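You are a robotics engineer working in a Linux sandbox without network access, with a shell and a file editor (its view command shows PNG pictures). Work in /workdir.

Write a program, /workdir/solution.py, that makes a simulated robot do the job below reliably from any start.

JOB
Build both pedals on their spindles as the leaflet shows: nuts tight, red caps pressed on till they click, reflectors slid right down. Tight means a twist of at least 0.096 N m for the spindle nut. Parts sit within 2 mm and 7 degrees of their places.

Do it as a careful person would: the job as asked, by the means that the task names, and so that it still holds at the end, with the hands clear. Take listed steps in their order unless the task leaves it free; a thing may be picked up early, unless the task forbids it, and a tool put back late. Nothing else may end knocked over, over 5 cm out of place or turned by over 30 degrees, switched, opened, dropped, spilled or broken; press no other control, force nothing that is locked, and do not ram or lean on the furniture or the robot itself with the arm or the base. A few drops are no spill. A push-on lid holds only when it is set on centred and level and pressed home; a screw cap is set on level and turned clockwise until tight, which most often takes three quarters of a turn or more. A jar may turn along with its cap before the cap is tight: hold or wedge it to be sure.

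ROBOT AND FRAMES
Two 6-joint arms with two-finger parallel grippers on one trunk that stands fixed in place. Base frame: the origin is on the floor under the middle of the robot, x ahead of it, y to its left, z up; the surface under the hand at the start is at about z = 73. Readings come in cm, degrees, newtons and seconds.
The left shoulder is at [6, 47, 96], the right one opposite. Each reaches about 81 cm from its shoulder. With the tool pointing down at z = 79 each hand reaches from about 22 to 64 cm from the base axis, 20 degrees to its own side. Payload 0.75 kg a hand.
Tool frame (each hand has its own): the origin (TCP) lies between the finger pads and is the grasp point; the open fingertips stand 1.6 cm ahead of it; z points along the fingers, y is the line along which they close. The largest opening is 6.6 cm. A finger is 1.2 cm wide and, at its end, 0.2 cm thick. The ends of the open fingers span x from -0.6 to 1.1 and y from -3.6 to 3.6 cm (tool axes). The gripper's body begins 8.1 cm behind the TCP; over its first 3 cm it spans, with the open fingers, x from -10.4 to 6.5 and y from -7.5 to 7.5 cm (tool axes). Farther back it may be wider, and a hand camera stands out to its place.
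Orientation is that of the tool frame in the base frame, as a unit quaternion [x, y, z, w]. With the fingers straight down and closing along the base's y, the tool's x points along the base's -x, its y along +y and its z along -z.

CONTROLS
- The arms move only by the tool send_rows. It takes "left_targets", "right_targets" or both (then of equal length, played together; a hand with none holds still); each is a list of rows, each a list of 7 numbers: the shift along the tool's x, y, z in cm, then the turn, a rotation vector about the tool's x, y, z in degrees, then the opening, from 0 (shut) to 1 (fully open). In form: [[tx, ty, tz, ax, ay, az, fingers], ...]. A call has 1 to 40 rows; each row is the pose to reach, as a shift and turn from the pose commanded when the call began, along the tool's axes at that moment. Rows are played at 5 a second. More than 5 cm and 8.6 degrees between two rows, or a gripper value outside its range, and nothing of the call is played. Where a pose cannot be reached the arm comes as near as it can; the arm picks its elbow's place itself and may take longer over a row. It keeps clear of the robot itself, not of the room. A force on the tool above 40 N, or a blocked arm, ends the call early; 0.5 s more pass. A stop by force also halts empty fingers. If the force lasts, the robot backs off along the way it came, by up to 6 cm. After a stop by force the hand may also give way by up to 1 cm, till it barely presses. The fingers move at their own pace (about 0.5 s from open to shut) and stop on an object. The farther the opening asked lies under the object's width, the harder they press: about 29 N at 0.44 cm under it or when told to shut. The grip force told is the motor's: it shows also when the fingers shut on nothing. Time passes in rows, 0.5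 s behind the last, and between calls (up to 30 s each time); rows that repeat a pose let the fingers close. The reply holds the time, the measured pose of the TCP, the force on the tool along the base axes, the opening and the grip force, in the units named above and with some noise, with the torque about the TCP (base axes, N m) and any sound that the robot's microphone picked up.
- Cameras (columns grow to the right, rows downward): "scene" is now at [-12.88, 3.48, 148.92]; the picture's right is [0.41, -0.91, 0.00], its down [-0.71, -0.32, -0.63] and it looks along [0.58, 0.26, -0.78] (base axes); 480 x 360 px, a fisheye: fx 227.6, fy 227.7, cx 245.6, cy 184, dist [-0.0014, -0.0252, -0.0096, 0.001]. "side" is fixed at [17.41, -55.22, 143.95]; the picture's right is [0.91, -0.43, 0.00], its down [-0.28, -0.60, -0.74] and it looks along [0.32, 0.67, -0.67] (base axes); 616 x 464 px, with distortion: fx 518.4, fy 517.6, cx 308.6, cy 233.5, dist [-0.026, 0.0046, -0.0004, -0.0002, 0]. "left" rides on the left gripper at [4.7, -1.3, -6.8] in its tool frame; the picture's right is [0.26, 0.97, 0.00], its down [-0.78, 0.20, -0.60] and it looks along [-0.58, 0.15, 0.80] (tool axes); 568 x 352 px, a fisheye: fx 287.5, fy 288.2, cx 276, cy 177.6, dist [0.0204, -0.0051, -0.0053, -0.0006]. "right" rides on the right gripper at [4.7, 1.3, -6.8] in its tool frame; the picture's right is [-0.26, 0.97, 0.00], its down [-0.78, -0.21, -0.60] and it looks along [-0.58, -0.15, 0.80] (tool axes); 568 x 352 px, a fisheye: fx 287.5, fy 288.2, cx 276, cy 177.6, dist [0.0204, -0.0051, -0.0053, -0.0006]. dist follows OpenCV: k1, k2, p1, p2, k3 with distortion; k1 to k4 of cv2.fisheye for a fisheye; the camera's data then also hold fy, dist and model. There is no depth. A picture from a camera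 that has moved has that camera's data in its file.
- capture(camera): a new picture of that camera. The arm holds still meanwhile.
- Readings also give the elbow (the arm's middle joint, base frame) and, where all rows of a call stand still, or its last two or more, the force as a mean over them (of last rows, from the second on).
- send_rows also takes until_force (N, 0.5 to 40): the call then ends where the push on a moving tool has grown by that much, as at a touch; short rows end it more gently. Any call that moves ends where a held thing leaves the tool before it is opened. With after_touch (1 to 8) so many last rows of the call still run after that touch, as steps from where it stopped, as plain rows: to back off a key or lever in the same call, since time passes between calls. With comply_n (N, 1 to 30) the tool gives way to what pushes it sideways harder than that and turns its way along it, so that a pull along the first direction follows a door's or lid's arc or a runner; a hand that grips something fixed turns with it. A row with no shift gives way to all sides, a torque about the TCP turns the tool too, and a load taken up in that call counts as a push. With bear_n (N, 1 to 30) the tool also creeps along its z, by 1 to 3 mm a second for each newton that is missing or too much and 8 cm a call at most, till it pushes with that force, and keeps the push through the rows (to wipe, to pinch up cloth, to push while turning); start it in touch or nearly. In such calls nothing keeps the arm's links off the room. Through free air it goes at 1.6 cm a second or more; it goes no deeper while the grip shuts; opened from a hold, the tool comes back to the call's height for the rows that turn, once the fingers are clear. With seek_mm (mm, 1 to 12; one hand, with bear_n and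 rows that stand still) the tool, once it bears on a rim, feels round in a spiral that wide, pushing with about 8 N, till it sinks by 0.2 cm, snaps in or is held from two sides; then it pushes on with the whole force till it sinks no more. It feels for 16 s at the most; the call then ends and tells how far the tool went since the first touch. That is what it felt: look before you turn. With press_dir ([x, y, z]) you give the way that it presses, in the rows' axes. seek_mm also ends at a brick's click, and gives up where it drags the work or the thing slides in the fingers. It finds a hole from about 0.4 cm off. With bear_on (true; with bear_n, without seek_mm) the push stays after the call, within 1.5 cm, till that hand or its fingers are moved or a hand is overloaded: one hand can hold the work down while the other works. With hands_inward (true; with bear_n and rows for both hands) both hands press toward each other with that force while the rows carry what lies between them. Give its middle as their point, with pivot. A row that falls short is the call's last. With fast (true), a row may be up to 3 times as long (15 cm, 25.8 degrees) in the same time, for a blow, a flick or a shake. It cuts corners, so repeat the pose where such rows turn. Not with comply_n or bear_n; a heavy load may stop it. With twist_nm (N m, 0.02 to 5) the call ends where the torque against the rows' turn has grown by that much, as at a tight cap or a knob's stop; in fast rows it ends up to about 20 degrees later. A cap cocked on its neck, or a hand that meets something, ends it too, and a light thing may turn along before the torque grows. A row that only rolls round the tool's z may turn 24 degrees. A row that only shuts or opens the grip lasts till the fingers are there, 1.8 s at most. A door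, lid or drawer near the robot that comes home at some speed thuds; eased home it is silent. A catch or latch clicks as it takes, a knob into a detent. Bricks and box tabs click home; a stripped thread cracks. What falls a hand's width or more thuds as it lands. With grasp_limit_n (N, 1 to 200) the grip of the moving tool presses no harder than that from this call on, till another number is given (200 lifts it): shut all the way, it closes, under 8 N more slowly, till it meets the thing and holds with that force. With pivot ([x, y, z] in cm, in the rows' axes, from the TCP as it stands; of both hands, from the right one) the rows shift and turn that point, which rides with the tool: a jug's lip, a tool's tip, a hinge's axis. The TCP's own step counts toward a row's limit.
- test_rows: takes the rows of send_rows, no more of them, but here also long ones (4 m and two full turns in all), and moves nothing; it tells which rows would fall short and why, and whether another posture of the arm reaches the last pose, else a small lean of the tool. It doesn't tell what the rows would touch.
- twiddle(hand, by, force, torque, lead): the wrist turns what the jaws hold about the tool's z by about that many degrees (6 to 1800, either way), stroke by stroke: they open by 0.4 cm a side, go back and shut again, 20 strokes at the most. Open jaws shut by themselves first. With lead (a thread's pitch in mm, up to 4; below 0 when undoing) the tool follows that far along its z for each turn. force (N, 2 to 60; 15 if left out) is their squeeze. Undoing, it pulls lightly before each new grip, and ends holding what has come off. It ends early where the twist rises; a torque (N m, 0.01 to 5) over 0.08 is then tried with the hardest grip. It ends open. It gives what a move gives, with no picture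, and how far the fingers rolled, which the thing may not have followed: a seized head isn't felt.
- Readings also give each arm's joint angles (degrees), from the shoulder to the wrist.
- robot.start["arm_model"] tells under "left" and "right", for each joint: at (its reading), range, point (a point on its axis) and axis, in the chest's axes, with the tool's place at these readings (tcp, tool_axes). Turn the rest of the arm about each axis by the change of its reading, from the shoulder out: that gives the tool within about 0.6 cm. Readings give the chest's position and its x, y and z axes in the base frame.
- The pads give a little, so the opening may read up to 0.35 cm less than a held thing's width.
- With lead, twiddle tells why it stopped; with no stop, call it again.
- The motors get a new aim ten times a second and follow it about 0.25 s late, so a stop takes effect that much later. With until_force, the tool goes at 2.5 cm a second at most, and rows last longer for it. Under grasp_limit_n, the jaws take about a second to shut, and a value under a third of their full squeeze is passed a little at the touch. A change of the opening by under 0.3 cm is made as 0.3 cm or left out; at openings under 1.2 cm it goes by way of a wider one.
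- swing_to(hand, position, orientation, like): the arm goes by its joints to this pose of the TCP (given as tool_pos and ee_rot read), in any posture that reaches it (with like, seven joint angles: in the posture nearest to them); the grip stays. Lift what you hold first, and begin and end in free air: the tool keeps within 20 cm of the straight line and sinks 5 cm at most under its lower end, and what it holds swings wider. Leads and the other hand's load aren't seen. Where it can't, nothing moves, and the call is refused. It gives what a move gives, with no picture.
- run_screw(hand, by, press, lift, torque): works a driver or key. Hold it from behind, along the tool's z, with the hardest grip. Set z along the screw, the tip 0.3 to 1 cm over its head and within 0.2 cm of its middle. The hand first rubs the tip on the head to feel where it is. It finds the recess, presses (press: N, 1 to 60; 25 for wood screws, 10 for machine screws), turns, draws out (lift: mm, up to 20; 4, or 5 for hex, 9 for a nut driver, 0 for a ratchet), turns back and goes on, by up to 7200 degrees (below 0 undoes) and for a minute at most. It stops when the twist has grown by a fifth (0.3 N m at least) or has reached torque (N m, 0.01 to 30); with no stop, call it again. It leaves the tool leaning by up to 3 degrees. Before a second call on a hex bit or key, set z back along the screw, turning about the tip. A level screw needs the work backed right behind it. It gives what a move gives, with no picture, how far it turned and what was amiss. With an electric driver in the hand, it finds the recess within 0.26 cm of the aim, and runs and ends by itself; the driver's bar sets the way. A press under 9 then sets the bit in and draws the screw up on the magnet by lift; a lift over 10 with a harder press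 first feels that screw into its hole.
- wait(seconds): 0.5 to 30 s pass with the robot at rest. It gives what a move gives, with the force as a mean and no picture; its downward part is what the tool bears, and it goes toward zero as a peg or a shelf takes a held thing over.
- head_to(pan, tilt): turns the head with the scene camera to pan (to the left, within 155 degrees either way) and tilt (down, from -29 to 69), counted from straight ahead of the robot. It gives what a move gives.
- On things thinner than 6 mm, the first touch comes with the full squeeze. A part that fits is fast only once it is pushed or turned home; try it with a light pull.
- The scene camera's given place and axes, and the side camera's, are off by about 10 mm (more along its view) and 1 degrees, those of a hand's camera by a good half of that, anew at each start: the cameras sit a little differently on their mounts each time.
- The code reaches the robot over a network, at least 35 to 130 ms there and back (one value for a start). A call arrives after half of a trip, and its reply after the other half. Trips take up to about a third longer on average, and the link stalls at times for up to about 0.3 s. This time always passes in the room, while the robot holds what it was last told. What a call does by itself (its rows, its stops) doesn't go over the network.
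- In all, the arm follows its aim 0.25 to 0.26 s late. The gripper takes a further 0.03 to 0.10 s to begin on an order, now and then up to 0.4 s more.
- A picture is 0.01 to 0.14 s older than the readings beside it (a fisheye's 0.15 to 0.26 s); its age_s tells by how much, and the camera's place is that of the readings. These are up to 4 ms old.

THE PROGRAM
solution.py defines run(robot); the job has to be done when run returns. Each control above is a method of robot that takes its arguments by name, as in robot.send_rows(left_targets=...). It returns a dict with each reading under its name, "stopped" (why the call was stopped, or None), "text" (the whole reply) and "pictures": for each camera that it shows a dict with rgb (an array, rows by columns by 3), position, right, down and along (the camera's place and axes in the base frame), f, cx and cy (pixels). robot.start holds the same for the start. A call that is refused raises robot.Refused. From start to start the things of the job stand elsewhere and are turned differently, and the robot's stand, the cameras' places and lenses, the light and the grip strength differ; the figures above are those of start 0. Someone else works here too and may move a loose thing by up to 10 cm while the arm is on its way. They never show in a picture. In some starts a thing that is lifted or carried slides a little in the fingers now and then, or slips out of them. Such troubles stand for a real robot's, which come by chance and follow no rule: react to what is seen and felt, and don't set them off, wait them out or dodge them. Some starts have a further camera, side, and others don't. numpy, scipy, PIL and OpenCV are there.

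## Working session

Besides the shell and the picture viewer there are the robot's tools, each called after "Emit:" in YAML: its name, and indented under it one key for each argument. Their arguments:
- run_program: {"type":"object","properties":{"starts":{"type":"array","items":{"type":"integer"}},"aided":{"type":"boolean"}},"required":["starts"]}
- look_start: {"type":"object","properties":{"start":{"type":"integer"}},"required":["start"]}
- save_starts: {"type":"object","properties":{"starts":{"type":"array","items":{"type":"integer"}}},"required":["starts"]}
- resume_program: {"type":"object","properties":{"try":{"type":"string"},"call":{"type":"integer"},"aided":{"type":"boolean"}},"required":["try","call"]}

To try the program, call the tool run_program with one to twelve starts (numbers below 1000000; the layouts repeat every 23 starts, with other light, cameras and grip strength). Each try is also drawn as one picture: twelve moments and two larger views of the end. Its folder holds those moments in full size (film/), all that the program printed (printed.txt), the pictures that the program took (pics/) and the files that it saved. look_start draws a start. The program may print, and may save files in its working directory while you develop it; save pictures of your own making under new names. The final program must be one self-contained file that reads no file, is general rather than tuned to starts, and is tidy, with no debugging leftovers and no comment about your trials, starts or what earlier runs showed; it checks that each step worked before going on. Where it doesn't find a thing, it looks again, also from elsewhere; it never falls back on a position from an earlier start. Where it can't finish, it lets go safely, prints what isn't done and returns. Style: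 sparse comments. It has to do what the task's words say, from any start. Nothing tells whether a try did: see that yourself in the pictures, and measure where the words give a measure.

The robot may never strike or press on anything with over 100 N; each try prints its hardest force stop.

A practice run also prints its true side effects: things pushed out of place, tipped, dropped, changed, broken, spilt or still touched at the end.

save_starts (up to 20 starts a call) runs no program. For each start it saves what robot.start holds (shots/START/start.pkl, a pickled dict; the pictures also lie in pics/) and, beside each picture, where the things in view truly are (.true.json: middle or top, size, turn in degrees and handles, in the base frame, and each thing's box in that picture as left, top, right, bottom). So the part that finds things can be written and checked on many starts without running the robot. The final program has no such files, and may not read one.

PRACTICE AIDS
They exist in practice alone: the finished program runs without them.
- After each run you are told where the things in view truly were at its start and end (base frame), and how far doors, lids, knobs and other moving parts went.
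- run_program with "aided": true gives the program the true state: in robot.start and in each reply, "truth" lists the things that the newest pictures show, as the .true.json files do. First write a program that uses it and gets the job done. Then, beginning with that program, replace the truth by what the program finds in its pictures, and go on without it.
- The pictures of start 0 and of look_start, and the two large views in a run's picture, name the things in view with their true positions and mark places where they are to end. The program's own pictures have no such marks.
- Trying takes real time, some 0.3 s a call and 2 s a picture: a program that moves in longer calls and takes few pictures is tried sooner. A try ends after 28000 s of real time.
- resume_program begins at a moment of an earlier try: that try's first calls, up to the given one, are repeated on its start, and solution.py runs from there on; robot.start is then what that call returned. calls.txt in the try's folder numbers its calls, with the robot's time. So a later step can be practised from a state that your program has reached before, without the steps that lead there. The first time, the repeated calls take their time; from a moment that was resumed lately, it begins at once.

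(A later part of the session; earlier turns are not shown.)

```bash
cd /workdir; cat old/src_v1/h_plan.py; cat old/ex.py; cat dev/lib.py dev/pm.py dev/e6.py
```

```text
def hand_points(width):
    """Points on the gripper (tool axes) and the room that each one needs."""
    rows = []
    for back in np.r_[0, 0.4, 0.9, np.arange(1.5, 8.4, 0.75)]:
        xs = np.linspace(-0.05 - 0.36 * back, 0.95 + 0.2 * back, int(3 + 0.7 * back))
        ys = width / 2 + np.array([0.1 * back, min(0.22 + 0.44 * back, 3.1)])
        rows += [(x, s * y, 1.6 - back, min(0.2 * back, 0.6)) for x in xs for y in ys for s in (1, -1)]
    rows += itertools.product((-3, -1.5, 0, 1.5, 3), np.arange(-7, 7.1, 1.4), (-8.5, -11), [1.2])
    rows += [(x, y, z, 1.1) for x, z in ((-4.5, -8.7), (-6, -8.7), (-7.5, -8.7), (-9, -9.2), (-10, -9.8), (-9, -12.5),
                                         (4.7, -7.2), (6, -7.4), (6, -9.5)) for y in (-2.2, -0.7, 0.7, 2.2)]
    rows += [(0, 0, z, 4.5) for z in (-14, -17, -20)]
    return np.array(rows)


def clearance(points, room, things):
    least = np.min(points[:, 2] - TABLE - room)
    for thing in things:
        local = apply(inv(thing.pose), points)
        close = norm(local) < thing.model.radius + room + least
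        if close.any():
            least = min(least, np.min(thing.model.distance(local[close]) - room[close]))
    return least


def hand_clearance(M, width, things):
    points = hand_points(width)
    return clearance(apply(M, points[:, :3]), points[:, 3], things)


def up(M, height):
    return pose((0, 0, height)) @ M


def radial(arm, point):
    return heading(point + arm.board - arm.shoulder)


def effort(arm, poses):
    """How awkward the worst of these poses is; inf out of reach."""
    worst = 0
    for M in poses:
        q = arm.joints(M)
        if q is None:
            return np.inf
        worst = max(worst, (max(75 - q[2], 0) / 28) ** 2 + (max(38 - q[4], 0) / 16) ** 2
                    + (max(abs(q[5]) - 160, 0) / 12) ** 2 + (q[3] / 110) ** 2)
    return worst


def pinch(height, azimuth, tilt, flip):
    """The tool's pose in a part's frame, with the fingers' lowest corner on its axis at this height."""
    R = aim(azimuth, tilt, flip)
    x = 0.45 - 0.5 * np.clip(R[2, 0] / 0.4, -1, 1)
    lowest = min((R @ (corner, 0, 1.6))[2] for corner in (-0.05, 0.95))
    return pose(np.r_[-(R @ (x, 0, 1.6))[:2], height - lowest], R)


def best_clear(options, things, widths, rises):
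    """The cheapest (cost, pose) at which the hand has room, also on its way down."""
    best = np.inf, None
    for cost, M in sorted(options, key=lambda option: option[0]):
        if cost >= best[0]:
            break
        room = min(hand_clearance(up(M, rise), width, things) for rise in rises for width in widths)
        if room > 0 and cost + 2 * max(0.1 - room, 0) < best[0]:
            best = cost + 2 * max(0.1 - room, 0), M
    return best


def raised(arm, M, height):
    """A pose like M at this height or above, drawn in toward the shoulder as far as reach asks."""
    M = up(M, max(height - M[2, 3], 0))
    inward = pose(rz(radial(arm, M[:3, 3])) @ (-0.7, 0, 0))
    for _ in range(25):
        if arm.joints(M, 0.5) is not None:
            return M
        M = inward @ M


def straight(arm, A, B):
    x = unstep(inv(A) @ B)
    n = int(max(norm(x[:3]) / 1.5, norm(x[3:]) / 4)) + 1
    return [q for q in (arm.joints(A @ step(x * s), 0) for s in np.linspace(0, 1, n + 1)[1:]) if q is not None]
# helpers for aided experiments
from lib import *
from pm import draw,sheet,wire,around
KIND={'pedal body':'body','pedal bearing':'bearing','spindle nut':'nut','dust cap':'cap','amber reflector':'reflector'}
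class Spy:
    def __init__(s,robot): s.r=robot; s.start=robot.start; s.Refused=robot.Refused; s.truth=robot.start.get('truth'); s.n=0
    def __getattr__(s,name):
        def f(**k):
            r=getattr(s.r,name)(**k); s.n+=1
            if 'truth' in r: s.truth=r['truth']
            t=r.get('text','')
            extra=[l for l in t.split('\n') if l and not l.startswith(('time','left_','right_','chest','head','stops so far')) and 'joints allow' not in l]
            if extra and name!='capture': print('   #',s.n,name,extra)
            return r
        return f
def setup(robot):
    robot=Spy(robot); b=Bench(robot); tr=robot.start['truth']
    y0=np.mean([t['centre'][1] for t in tr if t['name']=='pedal bearing']); b.O=np.array([58.5,y0,74.2])
    for a in b.arms: a.board=b.O
    for t in tr:
        if t['name'] in KIND:
            k=KIND[t['name']]; R=rz(t['yaw'])@rx(t['tilt']); th=b.add(k,pose(np.array(t['centre'])-b.O-R[:,2]*HEIGHT[k]/2,R))
            if k in('bearing','reflector'): b.steady.append(th)
    return robot,b
def near(b,kind,p): return min((t for t in b.things if t.kind==kind),key=lambda t:norm(t.at-p))
def truth(b,kind,p):
    L=[t for t in b.robot.truth if KIND.get(t['name'])==kind]
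    if not L: return None
    t=min(L,key=lambda t:norm(np.array(t['centre'])-b.O-p)); return np.round(np.array(t['centre'])-b.O,2).tolist(),'yaw',t['yaw'],'tilt',t['tilt'],np.round(np.array(t['foot_top_z'])-74.2,2).tolist()
def radial(arm,p): return heading(np.asarray(p)+arm.board-arm.shoulder)
def go(arm,M,speed=4):
    q=arm.joints(M); assert q is not None,('unreachable',M[:3,3]); return arm.follow([q],speed)
def line(arm,M,speed=1.5,**k):
    A=arm.tool(); x=unstep(inv(A)@M); n=int(max(norm(x[:3])/1.5,norm(x[3:])/4))+1
    path=[arm.joints(A@step(x*s),0) for s in np.linspace(0,1,n+1)[1:]]; assert all(q is not None for q in path),'line unreachable'
    return arm.follow(path,speed,**k)
N=[0]
def show(b,v,extra=(),name=None,s=2):
    N[0]+=1; cv2.imwrite(f'v{N[0]:03d}_{name or ""}.png',draw(v,list(v.matches)+[m for t in extra for m in t.matches if m.view is v],s))
    pickle.dump((v.rgb.astype(np.uint8),v.pose,v.hidden,[(t.kind,t.pose) for t in b.things]),open(f'v{N[0]:03d}.pkl','wb'))
def reachable(arm,p,daz,flip=True,tilts=range(20,60),also=()):
    for tilt in tilts:
        R=aim(radial(arm,p)+daz,tilt,flip)
        if all(arm.joints(pose(np.add(p,d),R)) is not None for d in ((0,0,0),)+tuple(also)): return tilt
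def low(R): return min((R@[x,0,1.6])[2] for x in (-0.05,0.95))
def corner(R):
    c=min((R@[x,0,1.6] for x in (-0.05,0.95)),key=lambda v:v[2]); return c
def up(M,dz): return pose((0,0,dz))@M
def log(b,arm,tag):
    r=arm.reply; print(f'{b.robot.n:4} {tag:10}',arm.tool()[:3,3].round(2),'w',arm.width,r[arm.name+'_grip_force'],'F',np.round(r.get(arm.name+'_mean force',arm.force),1),'held',None if not arm.held else (arm.tool()@arm.grip)[:3,3].round(2))
def tiltof(t): return (t.axis[:2]/DEG).round(1)
def look(b,arm,name,things=(),spread=(.5,.5,.02,.1,.1,10)):
    g=arm.tool(); v=b.look(arm); d=arm.tool()[:3,3]-g[:3,3]; s=[]
    for t in things:
        p=t.at.copy(); s.append((t.kind,round(float(b.fit(t,[v],spread)),2),t.at.round(2),'moved',(t.at-p).round(2),'tilt',tiltof(t),round(float(heading(t.pose[:,0])),1)))
        if t is arm.held: arm.grip=inv(arm.tool())@t.pose
    print(f'{b.robot.n:4} LOOK',N[0]+1,name,'sup %.2f'%v.support,d.round(2),*[str(x).replace('array','') for x in s]); show(b,v,things,name); return v
def pick(b,arm,t,daz,tilt,z,width,flip=True,force=None):
    """z: height of the finger corner above the thing's foot"""
    def G():
        R=aim(radial(arm,t.at)+daz,tilt,flip); return pose(t.at+[0,0,z]-corner(R),R)
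    if t in b.steady: b.steady.remove(t)
    hz=max(arm.tool()[2,3],15); A=arm.tool(); A[2,3]=hz
    if arm.joints(A) is not None: line(arm,A,3)
    arm.opening=width/OPENING; B=G(); B[2,3]=max(15,B[2,3]+5)
    while arm.joints(B) is None: B[:2,3]-=unit((B[:3,3]+arm.board-arm.shoulder)[:2])
    go(arm,B); top=HEIGHT[t.kind]-z
    line(arm,up(G(),top+2.5),2); look(b,arm,'pre',[t]); line(arm,up(G(),0.6),1); look(b,arm,'pre2',[t]); print('settle',arm.settle(G(),0.07)); log(b,arm,'at')
    arm.jaws(0,grasp_limit_n=force or 200); log(b,arm,'shut'); arm.held=t; arm.grip=inv(arm.tool())@t.pose
    look(b,arm,'shut',[t],(.2,.2,.03,1,1,3))
def lower(b,arm,goal,z0,z1,stepz=0.25,tag='down'):
    """goal: pose of the held thing; lowers it from z0 to z1 above that"""
    for dz in np.linspace(z0,z1,int(abs(z0-z1)/stepz+.5)+1)[1:]:
        arm.follow([arm.joints(up(goal,dz)@inv(arm.grip),0)],1.5,load=np.zeros(6)); h=(arm.tool()@arm.grip)[:3,3]-goal[:3,3]
        print(f'   {tag} {dz:.2f}',h.round(2),arm.force,arm.width)
        if h[2]-dz>0.45: return False
    return True
def press(b,arm,F,point,n=3):
    arm.follow([arm.q+np.array([0,.05,.07,0,0,0])],1.5,load=arm.strain(np.array([0,0,-F]),point)); arm.play([arm.command]*n); log(b,arm,f'press{F}')
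    b.robot.fits=getattr(b.robot,'fits_',None); LOADS.append((arm.name,arm.q,arm.command,arm.reply[arm.name+'_mean force'],arm.reply[arm.name+'_moment'])); pickle.dump(LOADS,open('loads.pkl','wb'))
LOADS=[]
def release(b,arm,width,rise=3):
    arm.jaws(width); arm.held=None; line(arm,up(arm.tool(),rise),1.5)
def over(b,arm,p,daz):
    """pose for the held thing with its foot at p, upright, tool azimuth daz off radial"""
    t=arm.held; b.carry(); R=swing(t.axis,EZ)@t.pose[:3,:3]; z=(R@inv(arm.grip)[:3,:3])[:,2]
    return pose(p,rz(radial(arm,p)+daz-heading(z))@R)
def transit(b,arm,M,h):
    A=arm.tool(); A[2,3]=max(h,A[2,3])
    while arm.joints(A) is None: A[:2,3]-=.5*unit((A[:3,3]+arm.board-arm.shoulder)[:2])
    line(arm,A,2.5); B=M.copy(); B[2,3]=max(h,M[2,3])
    while arm.joints(B) is None: B[:2,3]-=.5*unit((B[:3,3]+arm.board-arm.shoulder)[:2])
    go(arm,B,3); line(arm,M,1.5)
def align(b,arm,goal,dz,spread,n=2):
    for i in range(n):
        look(b,arm,'align',[arm.held],spread); goal[:3,:3]=swing(goal[:3,2],EZ)@goal[:3,:3]
        print('settle',arm.settle(up(goal,dz)@inv(arm.grip),0.04),((arm.tool()@arm.grip)[:3,3]-goal[:3,3]).round(2))
def checkpoint(b,name):
    r=b.robot; b.robot=None
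    for a in b.arms: a.robot=None
    for t in b.things: t.matches=None
    pickle.dump((b,r.n,N[0]),open(f'/workdir/dev/ck_{name}.pkl','wb')); b.robot=r
    for a in b.arms: a.robot=r
    print('CHECKPOINT',name,'call',r.n)
def restore(robot,name):
    b,n,N[0]=pickle.load(open(f'/workdir/dev/ck_{name}.pkl','rb')); b.robot=robot=Spy(robot); robot.n=n
    for a in b.arms: a.robot=robot
    for t in b.things: t.model=MODELS[t.kind]
    return robot,b
def foot(arm): return (arm.tool()@arm.grip)[:3,3]
def sink(b,arm,goal,floor,off=(0,0),stepz=0.3,stalls=3,quiet=False):
    """lowers the held thing under a light push; returns the height above goal where it stays"""
    hist=[foot(arm)[2]-goal[2,3]]; L=[]
    while hist[-1]>floor:
        arm.nudge(pose((*off,hist[-1]-stepz))@goal@inv(arm.grip),arm.grip[:3,3],np.zeros(6)); h=foot(arm)-goal[:3,3]; hist.append(h[2]); L.append('(%d,%d,%d)'%tuple(np.round(h*100)))
        if len(hist)>stalls and hist[-1-stalls]-hist[-1]<0.07: break
    if not quiet: print(b.robot.n,'  sink',' '.join(L),arm.force)
    return hist[-1]
PAT=[(0,0),(0,0)]+[tuple(r*rz(a)[:2,0]) for r,a0 in ((.08,0),(.15,30)) for a in a0+np.array([0,180,60,240,120,300])]
def peck(b,arm,goal,floor,n=14,stepz=.3):
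    for off in PAT[:n]:
        h=sink(b,arm,goal,floor,off,stepz)
        if h<=floor: return True
        nxt=PAT[min(PAT.index(off)+1,len(PAT)-1)]
        arm.settle(pose((*nxt,h+.35))@goal@inv(arm.grip),.05,arm.grip[:3,3],.2,5)
    return False
def align(b,arm,goal,dz,spread,n=2):
    for i in range(n):
        look(b,arm,'align',[arm.held],spread); k=b.robot.n
        print('settle',arm.settle(up(goal,dz)@inv(arm.grip),0.05,arm.grip[:3,3],.2),b.robot.n-k,(foot(arm)-goal[:3,3]).round(2))
def choose(b,arm,t,zs,place,hover,open_w,tilts=range(30,52,3),flips=(True,),azs=None,place_az=None):
    best=(np.inf,)
    others=[o for o in b.things if o is not t]
    for tilt,flip in itertools.product(tilts,flips):
        r=radial(arm,t.at); o=[]
        for az in azs if azs is not None else r+np.arange(-60,61,5):
            M=pose(t.at)@pinch(zs,az,tilt,flip); o.append((effort(arm,[M,up(M,3)]),M))
        c1,G=best_clear(o,others,[open_w],[0,2])
        if G is None: continue
        r=radial(arm,place); o=[]
        for az in place_az if place_az is not None else r+np.arange(-60,61,5):
            M=pose(place)@pinch(zs,az,tilt,flip); o.append((effort(arm,[M,up(M,hover)]),M))
        c2,Pl=min(o,key=lambda o:o[0])
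        c=c1+1.5*c2+((tilt-36)/12)**2
        if c<best[0]: best=(c,tilt,flip,heading(G[:3,2])-radial(arm,t.at),heading(Pl[:3,2])-radial(arm,place))
    print('plan',np.round(best,1)); return best[1:]
def both(b,paths,speed=1.0,loads=None):
    cmds=[]
    for arm,path in zip(b.arms,paths):
        C=[arm.command]; last=arm.q
        for q in path:
            way=np.sign(q-last)*(np.abs(q-last)>[0.02,0.07,0.1,0.15,0.1,0.2]); C.append(q+arm.lead.mean(0)+way*np.diff(arm.lead,axis=0)[0]/2+(0 if loads is None else loads[len(cmds)])); last=q
        cmds.append(C)
    full=[[],[]]
    for i in range(len(cmds[0])-1):
        n=max(len(a.between(C[i],C[i+1],speed)) for a,C in zip(b.arms,cmds))
        for k in range(2): full[k]+=list(np.linspace(cmds[k][i],cmds[k][i+1],n+1)[1:])
    for f in range(0,len(full[0]),40):
        r=b.robot.send_rows(**{a.name+'_targets':[unstep(inv(a.fk(a.command))@a.fk(q)).tolist()+[float(a.opening)] for q in F[f:f+40]] for a,F in zip(b.arms,full)})
        for a,F in zip(b.arms,full): a.read(r); a.command=F[f:f+40][-1]
        assert not r['stopped'],r['stopped']
def htruth(b):
    L=[t for t in b.robot.truth if t['name']=='pedal holder']
    return L and (np.round(np.array(L[0]['centre'])-b.O,2).tolist(),L[0]['yaw']+90,L[0]['tilt'])
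def pick2(b,arm,t,Gf,width,force=None,hover=2.5):
    """Gf(): grasp pose"""
    if t in b.steady: b.steady.remove(t)
    A=raised(arm,arm.tool(),16)
    if norm(A[:3,3]-arm.tool()[:3,3])>.3: arm.follow(straight(arm,arm.tool(),A),3)
    arm.opening=width/OPENING; go(arm,raised(arm,up(Gf(),5),16)); top=t.at[2]+HEIGHT[t.kind]+1.6-Gf()[2,3]
    line(arm,up(Gf(),top+hover),2); look(b,arm,'pre',[t]); line(arm,up(Gf(),0.6),1); look(b,arm,'pre2',[t]); print('settle',arm.settle(Gf(),0.07)); log(b,arm,'at')
    arm.jaws(0,grasp_limit_n=force or 200); log(b,arm,'shut'); arm.held=t; arm.grip=inv(arm.tool())@t.pose
    look(b,arm,'shut',[t],(.2,.2,.03,1,1,3))
def spindle(b,s): return apply(b.holder.pose,[0,s*SPINDLE_Y,0])
import glob,pickle,sys,time
for _f in sorted(glob.glob('/workdir/src/*.py')): exec(compile(open(_f).read(),_f,'exec'))
np.set_printoptions(precision=3,suppress=True,linewidth=200)
def rpose(r,h): return pose(r[h+'_tool_pos'],Rotation.from_quat(r[h+'_ee_rot']).as_matrix())
from lib import *
KIND={'pedal body':'body','pedal bearing':'bearing','spindle nut':'nut','dust cap':'cap','amber reflector':'reflector'}
HT={'body':7,'bearing':.6,'nut':.9,'cap':2.2,'reflector':5.6}
S41=(0,2,4,5,7,9,12,14,17,18,20,22)
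def load41(s): return pickle.load(open(f'/workdir/runs/041_start{s}/log.pkl','rb'))
class Stub:
    def __init__(s,start): s.start=start
def tpose(t):
    k=KIND[t['name']]; R=rz(t['yaw']) if t['tilt']<3 else rx(180) if t['tilt']>170 else ry(-t['tilt'])
    M=pose(np.array(t['centre'])-R[:,2]*HT[k]/2,R)
    if t['tilt']<3: M[2,3]=t['foot_top_z'][0]
    return M
def draw(v,ms,s=1):
    im=v.rgb[...,::-1].astype(np.uint8).copy(); im[cv2.morphologyEx(v.hidden.astype(np.uint8),cv2.MORPH_GRADIENT,np.ones((2,2)))>0]=(255,0,255)
    im=cv2.resize(im,None,fx=s,fy=s,interpolation=cv2.INTER_CUBIC)
    for m in ms:
        uv=v.project(apply(m.thing.pose,m.points)); e=np.full(len(uv),9.); e[m.found]=np.abs(m.misses)
        for p,a in zip(uv,e): cv2.circle(im,(int((p[0]+.5)*s),int((p[1]+.5)*s)),1,(0,255,0) if a<1.2 else (255,0,0) if a>8 else (0,0,255),-1)
    return im
def sheet(ims,cols,fn='/tmp/a.png'):
    H=max(i.shape[0] for i in ims);W=max(i.shape[1] for i in ims); M=np.zeros(((len(ims)+cols-1)//cols*H,cols*W,3),np.uint8)
    for k,i in enumerate(ims): M[k//cols*H:k//cols*H+i.shape[0],k%cols*W:k%cols*W+i.shape[1]]=i
    cv2.imwrite(fn,M)
def wire(v,things,box_,s,gam=.7):
    x0,y0,x1,y1=box_; im=(255*(v.rgb[y0:y1,x0:x1,::-1]/255.)**gam).astype(np.uint8); im=cv2.resize(im,None,fx=s,fy=s,interpolation=cv2.INTER_CUBIC)
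    for t in things:
        eye=v.pose[:3,3]; P=apply(t.pose,t.model.edge_points(apply(inv(t.pose),eye))[0])
        if not len(P): continue
        d,_,_=cast(things,eye,unit(P-eye))
        for p in (v.project(P[d>norm(P-eye)-.1])+.5-[x0,y0])*s:
            if 0<=p[0]<im.shape[1] and 0<=p[1]<im.shape[0]: cv2.circle(im,(int(p[0]),int(p[1])),1,(255,255,0),-1)
    return im
def around(v,P,r):
    u=v.project(np.array(P,float)).astype(int); u=np.clip(u,r,v.size-r); return (u[0]-r,u[1]-r,u[0]+r,u[1]+r)
from pm import *
def run(s):
    L,st=load41(s); tr=L[0][4]; b=Bench(Stub(st)); y0=np.mean([t['centre'][1] for t in tr if t['name']=='pedal bearing']); O=pose((58.5,y0,74.2))
    M=board_pose(View(L[0][3])); print(s,'board',unstep(inv(O)@M).round(1),end=' ')
    b.board=b.new('board',None,M,(1.5,1.5,.001,.001,.001,2)); b.surroundings=Thing('surroundings',np.eye(4),b.board); b.holder=b.new('holder',b.board,np.eye(4),(.06,.06,.001,.001,.001,.3))
    for k,P in STANDS.items():
        for p in P:
            for sd in(1,-1): b.new(k,b.board,pose(np.multiply(p,[1,sd,1]),rz(90)),(.03,.03,.02,.3,.3,1))
    for k in('body','cap','nut')*2: b.lose(b.new(k,None,np.eye(4),np.zeros(6)))
    views=[]
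    for a in b.arms:
        n=a.name; E=[e for e in L if e[0]==n]; a.camera.state,C,sup=fit_mount([(View(e[3]),e[2][n+'_width']) for e in (E[1],E[0])],a.lens); b.cover[a.camera.slot,a.camera.slot]=C+np.diag([1e-3]*3+[0]*3)
        for e in [E[3],E[2],E[1]]+E[4:7]:
            def snap(arm): a.read(e[2]); v=View(e[3],a.camera); a.q=a.ik(v.told@inv(a.lens),a.q); return v
            b.snap=snap; v=b.look(a); views.append((v,a))
            if v.support.get(b.board,0)<.6: print('LOW',v.support)
        a.pose=pose((30,32*a.side,100),aim(0,0,True))
    t0=time.time(); b.recover(views); print('%.1fs'%(time.time()-t0),'lost',[t.kind for t in b.lost]); W=O@inv(b.board.pose)
    for t in b.things[8:]:
        c=apply(W@t.pose,(0,0,HT[t.kind]/2)); T=min((x for x in tr if KIND.get(x['name'])==t.kind),key=lambda x:norm(x['centre']-c)); tilt=angle(t.axis,EZ)
        d=c-T['centre']; yaw=wrap(heading((W@t.pose)[:,0])-T['yaw'],180) if t.kind=='body' else heading(t.axis) if 3<tilt<177 else 0
        if norm(d)>.17 or abs(tilt-T['tilt'])>2 or abs(yaw)>2: print('    ',t.kind,d.round(2),'tilt',round(tilt),T['tilt'],'yaw',round(yaw))
_h=hollow
def hollow(*a):
    r=_h(*a); r is not None and print('h%d %.2f'%(a[2],r),end=' '); return r
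import lib; lib.hollow=hollow
for s in sys.argv[1:] or S41: run(int(s))
```

View /workdir/start0/pics/000_side.png

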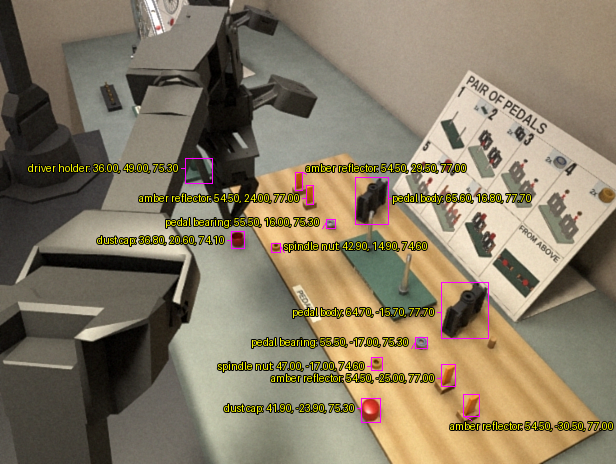

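```bash
cd /workdir; cat dev/layouts.py; ls runs | tail -20; cat shots/0/pics/000_scene.true.json 2>/dev/null | head -c 2500; ls shots/0 shots/0/pics
```

```text
from lib import *
import json
from ex import KIND
def things(s):
    seen={}
    for f in glob.glob(f'/workdir/shots/{s}/**/*.true.json',recursive=True):
        d=json.load(open(f)); L=d if isinstance(d,list) else d.get('things',d)
        for t in L: seen[(t['name'],tuple(t['centre']))]=t
    return list(seen.values())
if __name__=='__main__':
    ims=[]
    for s in range(23):
        T=things(s); y0=np.mean([t['centre'][1] for t in T if t['name']=='pedal bearing']); im=np.full((200,320,3),200,np.uint8); k=3.6
        P=lambda x,y:(int(160-k*y),int(70-k*x))
        cv2.rectangle(im,P(13.5,40),P(-17.5,-40),(110,175,220),-1); cv2.rectangle(im,P(4.5,10.5),P(-4.5,-10.5),(100,120,80),-1); cv2.rectangle(im,P(-8.5,10.5),P(-17.5,-10.5),(100,120,80),1)
        for t in T:
            if t['name'] not in KIND: continue
            x,y=t['centre'][0]-58.5,t['centre'][1]-y0; kd=KIND[t['name']]
            if kd=='body': d=rz(t['yaw'])[:2,0]*4.3; cv2.line(im,P(x-d[0],y-d[1]),P(x+d[0],y+d[1]),(0,0,0),7)
            else: cv2.circle(im,P(x,y),{'cap':5}.get(kd,3),{'cap':(0,0,200),'nut':(0,100,120),'bearing':(200,0,0),'reflector':(0,120,255)}[kd],-1)
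            if kd in('cap','nut') and t['tilt']>3: cv2.putText(im,str(t['tilt']),P(x,y-2),0,.35,(0,0,0))
        cv2.putText(im,f'{s} y0={y0:.1f}',(3,14),0,.5,(0,0,0)); ims.append(im)
    from pm import sheet
    sheet(ims,4)
033_start0
034_start0
035_start0
036_start0
037_start0
038_start0
039_start0
040_start0
041_start0
041_start12
041_start14
041_start17
041_start18
041_start2
041_start20
041_start22
041_start4
041_start5
041_start7
041_start9
{"time_s": 0.0, "things": [{"name": "pedal body", "centre": [65.6, 16.8, 77.7], "size": [8.7, 2.5, 7.0], "yaw": 28.0, "tilt": 0, "foot_top_z": [74.2, 81.2], "box": [285, 145, 295, 166]}, {"name": "pedal bearing", "centre": [55.5, 16.0, 75.3], "size": [1.9, 1.9, 0.6], "yaw": -90.0, "tilt": 0, "foot_top_z": [75.0, 75.6]}, {"name": "amber reflector", "centre": [54.5, 24.0, 77.0], "size": [0.6, 1.4, 5.6], "yaw": -90.0, "tilt": 0, "foot_top_z": [74.2, 79.8]}, {"name": "amber reflector", "centre": [54.5, 29.5, 77.0], "size": [0.6, 1.4, 5.6], "yaw": -90.0, "tilt": 0, "foot_top_z": [74.2, 79.8]}, {"name": "pedal body", "centre": [64.7, -15.7, 77.7], "size": [8.7, 2.5, 7.0], "yaw": 19.0, "tilt": 0, "foot_top_z": [74.2, 81.2], "box": [349, 171, 361, 190]}, {"name": "pedal bearing", "centre": [55.5, -17.0, 75.3], "size": [1.9, 1.9, 0.6], "yaw": -90.0, "tilt": 0, "foot_top_z": [75.0, 75.6]}, {"name": "amber reflector", "centre": [54.5, -25.0, 77.0], "size": [0.6, 1.4, 5.6], "yaw": -90.0, "tilt": 0, "foot_top_z": [74.2, 79.8]}, {"name": "amber reflector", "centre": [54.5, -30.5, 77.0], "size": [0.6, 1.4, 5.6], "yaw": -90.0, "tilt": 0, "foot_top_z": [74.2, 79.8]}, {"name": "spindle nut", "centre": [42.9, 14.9, 74.6], "size": [1.8, 1.8, 0.9], "yaw": 28.0, "tilt": 0, "foot_top_z": [74.2, 75.1]}, {"name": "dust cap", "centre": [36.8, 20.6, 74.1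], "size": [2.6, 2.6, 2.2], "yaw": -153.0, "tilt": 180, "foot_top_z": [73.0, 75.2]}, {"name": "spindle nut", "centre": [47.0, -17.0, 74.6], "size": [1.8, 1.8, 0.9], "yaw": -90.0, "tilt": 0, "foot_top_z": [74.2, 75.1]}, {"name": "dust cap", "centre": [41.9, -23.9, 75.3], "size": [2.6, 2.6, 2.2], "yaw": -177.0, "tilt": 0, "foot_top_z": [74.2, 76.4], "box": [360, 223, 368, 231]}, {"name": "blue nipple driver", "centre": [36.2, 49.0, 79.6], "size": [2.4, 2.2, 10.8], "yaw": -90.0, "tilt": 2, "foot_top_z": [74.2, 85.0], "box": [193, 164, 199, 179]}, {"name": "rim plug", "centre": [25.3, 47.6, 75.2], "size": [1.0, 1.0, 0.8], "yaw": -90.0, "tilt": 0, "foot_top_z": [74.8, 75.6]}, {"name": "driver holder", "centre": [36.0, 49.0, 75.3], "size": [7.0, 7.0, 4.6], "yaw": -90.0, "tilt": 0, "foot_top_z": [73.0, 77.6], "box": [187, 176, 209, 194]}, {"name": "rim plug", "centre": [21.7, 47.6, 75.2], "size": [1.0, 1.0, 0.8], "yaw": -90.0, "tilt": 0, "foot_top_z": [74.8, 75.6]}]}shots/0:
pics
start.pkl

shots/0/pics:
000_left.json
000_left.png
000_left.true.json
000_right.json
000_right.png
000_right.true.json
000_scene.json
000_scene.png
000_scene.true.json
000_side.json
000_side.png
000_side.true.json
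```

```bash
cd /workdir/dev; sed -i 's/^from ex import KIND/from pm import KIND/' layouts.py; OMP_NUM_THREADS=1 python layouts.py; python -c "
import cv2; print(cv2.imread('/tmp/a.png').shape)"
```

```text
(1200, 1280, 3)
```

View /tmp/a.png

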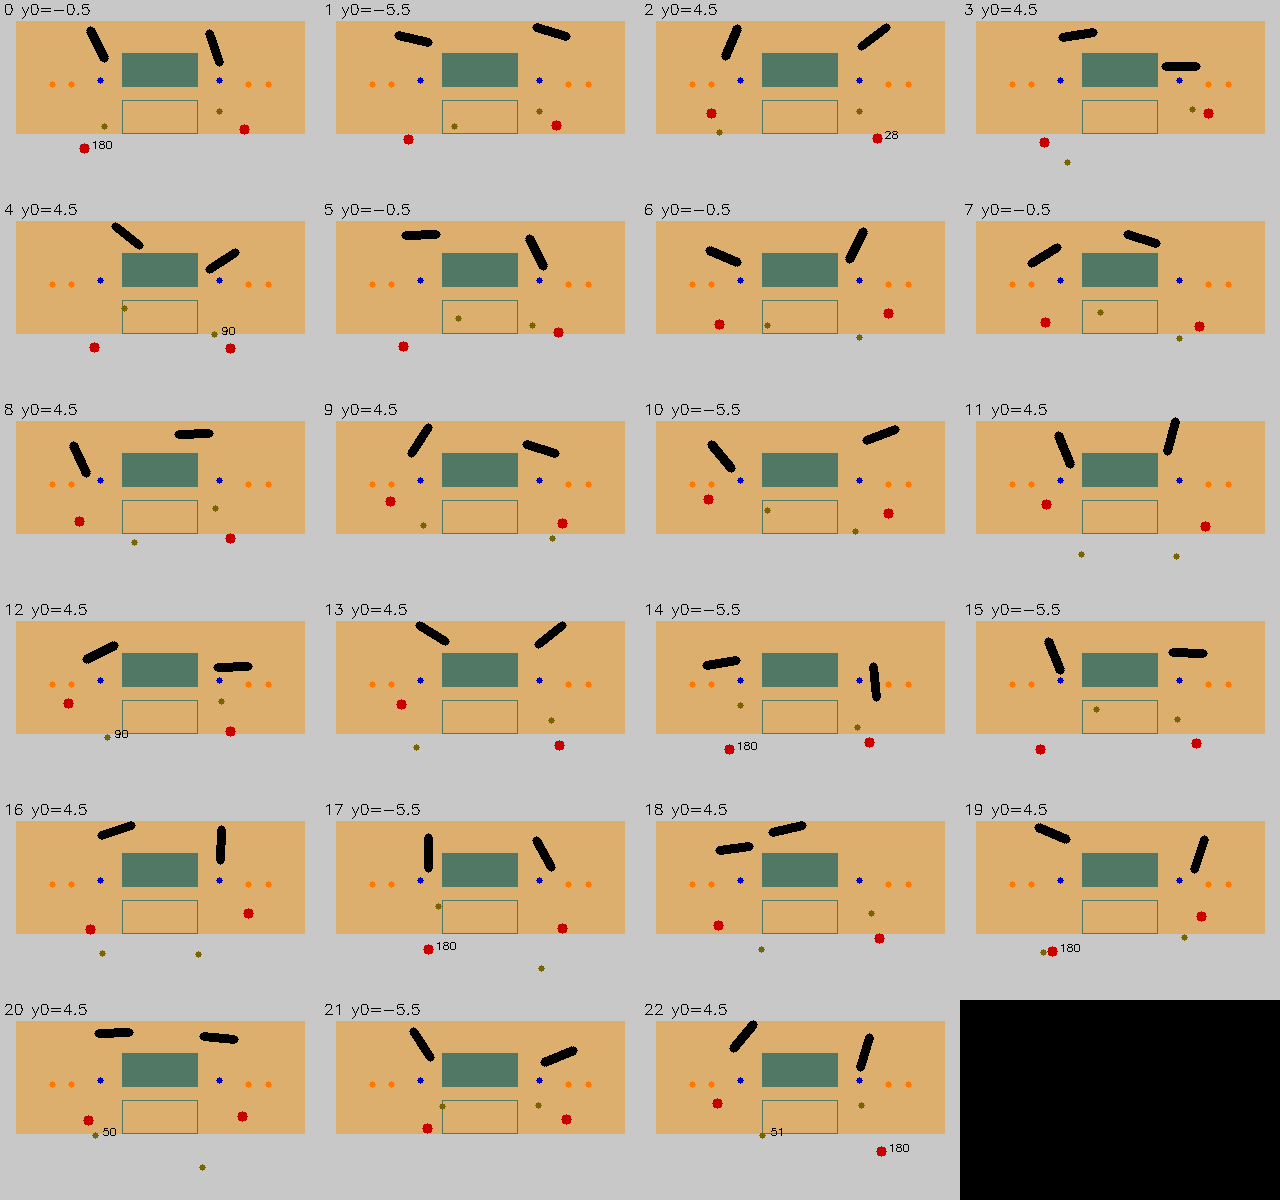

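```bash
cd /workdir; tail -42 solution.py | cut -c1-220; grep -n "heard" -r runs/036_start0/printed.txt runs/035_start0/printed.txt | head -5; grep -n "stopped\|stop" runs/035_start0/printed.txt | head -5; tail -25 runs/035_start0/printed.txt | cut -c1-200
```

```text
import sys; sys.path.insert(0,'/workdir/dev')
from ex import *
def run(robot):
    L=[]; tr=robot.start['truth']; y0=np.mean([t['centre'][1] for t in tr if t['name']=='pedal bearing']); arms=[Arm(robot,n) for n in HANDS]
    def shot(arm,tag):
        r=robot.capture(camera=arm.name); L.append((arm.name,tag,{k:v for k,v in arm.reply.items() if k not in('pictures','truth','text')},r['pictures'][arm.name],r.get('truth')))
    def P(arm,p,daz,tilt,flip): p=np.multiply(p,[1,arm.side,1]); return pose(p,aim(radial(arm,p)-daz*arm.side,tilt,flip))
    for arm in arms: arm.sync(); go(arm,P(arm,(30,32,100),25,10,True))
    robot.head_to(pan=0,tilt=45); r=robot.capture(camera='scene'); L.append(('scene','',None,r['pictures']['scene'],r.get('truth')))
    for arm in arms:
        s=arm.side
        go(arm,P(arm,(44,20,98),25,25,True)); arm.jaws(3.2); shot(arm,'cal'); arm.jaws(6.6); shot(arm,'survey')
        for p,daz,tl,fl in (((52,26,97),-25,35,True),((50,12,97),-25,35,True),((36,12,96),-30,20,True),((34,28,96),-60,15,True),((40,20,96),-30,0,False)):
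            M=P(arm,p,daz,tl,fl)
            if arm.joints(M) is None: print('no',p); continue
            go(arm,M); arm.rest(); shot(arm,'survey')
        if robot.start.get('seed',0)>=0 and FULL:
            for p,daz,tl,fl in (((46,10,90),60,0,False),((46,10,90),-60,0,False),((46,10,90),-25,0,True),((46,10,90),40,0,True),((56,y0*s+8,92),25,40,True),((56,y0*s+8,92),-25,40,True),((53,y0*s+22,87),-30,10,True),((53,
                M=P(arm,p,daz,tl,fl)
                if arm.joints(M) is None: print('no',p); continue
                go(arm,M); arm.rest(); shot(arm,'work')
        go(arm,P(arm,(40,25,98),25,10,True)); go(arm,P(arm,(30,32,100),25,10,True))
    pickle.dump((L,{k:v for k,v in robot.start.items()}),open('log.pkl','wb'))
FULL=True
runs/036_start0/printed.txt:27:   # 534 send_rows ['heard: snap']
12:   # 422 send_rows ['stopped in row 3 (right hand): the held thing left the tool; the commanded pose is now the measured one']
13:right arm stopped: stopped in row 3 (right hand): the held thing left the tool; the commanded pose is now the measured one
401 grip -170 0.32 [0.07 0.04 0.33] 1.66 0.04 -136.0 [9.8, 10.7] 121.0 ([-13.2, 0.4, 5.4], -1.0, 0)
403 roll -150 0.35 [ 0.06 -0.09  0.34] 1.66 0.0 -155.0 [9.8, 10.7] 121.0 ([-13.2, 0.4, 5.4], -1.0, 0)
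405 roll -130 0.44 [ 0.08 -0.12  0.32] 1.66 0.04 -175.0 [9.8, 10.7] 121.0 ([-13.2, 0.4, 5.4], -1.0, 0)
407 roll -110 0.33 [ 0.09 -0.15  0.31] 1.66 0.06 166.0 [9.8, 10.7] 121.0 ([-13.2, 0.4, 5.4], -1.0, 0)
409 roll -90 0.29 [ 0.06 -0.17  0.31] 1.66 0.04 147.0 [9.8, 10.7] 121.0 ([-13.2, 0.4, 5.4], -1.0, 0)
411 roll -71 0.8 [ 0.05 -0.2   0.29] 1.66 0.11 128.0 [9.8, 10.7] 121.0 ([-13.2, 0.4, 5.4], -1.0, 0)
413 roll -51 1.04 [-0.01 -0.2   0.31] 1.66 0.17 110.0 [9.8, 10.7] 121.0 ([-13.1, 0.4, 5.4], -1.0, 0)
415 roll -31 0.67 [-0.03 -0.1   0.31] 1.64 0.1 102.0 [9.8, 10.7] 121.0 ([-13.1, 0.4, 5.4], -1.0, 0)
417 roll -11 1.33 [-0.06 -0.18  0.3 ] 1.66 0.28 96.0 [9.8, 10.7] 121.0 ([-13.1, 0.4, 5.4], -1.0, 0)
419 roll 8 1.66 [-0.22 -0.3   0.32] 1.64 0.28 95.0 [9.8, 10.7] 121.0 ([-13.1, 0.4, 5.4], -1.0, 0)
421 hold 9 0.66 [-0.15 -0.3   0.33] 1.6 0.02 96.0 [9.8, 10.7] 121.0 ([-13.0, 0.4, 5.4], 0.0, 0)
   # 422 send_rows ['stopped in row 3 (right hand): the held thing left the tool; the commanded pose is now the measured one']
right arm stopped: stopped in row 3 (right hand): the held thing left the tool; the commanded pose is now the measured one
424 roll 29 0.05 [-0.13 -0.28  0.36] 0.0 -0.01 99.0 [9.8, 10.7] 124.0 ([-12.5, 0.5, 5.4], 2.0, 0)
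426 roll 50 0.38 [-0.11 -0.2   0.61] 0.0 0.04 99.0 [9.8, 10.7] 124.0 ([-12.5, 0.5, 5.4], 2.0, 0)
428 roll 70 0.3 [-0.12 -0.21  0.56] 0.0 -0.03 99.0 [9.8, 10.7] 124.0 ([-12.5, 0.5, 5.4], 2.0, 0)
430 roll 90 0.19 [-0.08 -0.2   0.51] 0.0 0.01 99.0 [9.8, 10.7] 124.0 ([-12.5, 0.5, 5.4], 2.0, 0)
432 roll 109 0.76 [-0.11 -0.23  0.5 ] 0.0 0.0 99.0 [9.8, 10.7] 124.0 ([-12.5, 0.5, 5.4], 2.0, 0)
434 roll 129 0.64 [-0.16 -0.25  0.52] 0.0 0.01 99.0 [9.8, 10.7] 124.0 ([-12.5, 0.5, 5.4], 2.0, 0)
436 roll 149 0.61 [-0.23 -0.24  0.4 ] 0.0 0.03 99.0 [9.8, 10.7] 124.0 ([-12.5, 0.5, 5.4], 2.0, 0)
438 roll 170 0.29 [-0.44 -0.09  0.42] 0.0 0.04 99.0 [9.8, 10.7] 124.0 ([-12.5, 0.5, 5.4], 2.0, 0)
 442 LOOK 31 tight sup 0.37 [ 0.11 -0.07  0.16]
443 end 170 0.14 [-1.47  0.84  2.78] 3.0 -0.01 99.0 [9.8, 10.7] 124.0 ([-12.5, 0.5, 5.4], 2.0, 0)
CHECKPOINT m_nut call 443
```

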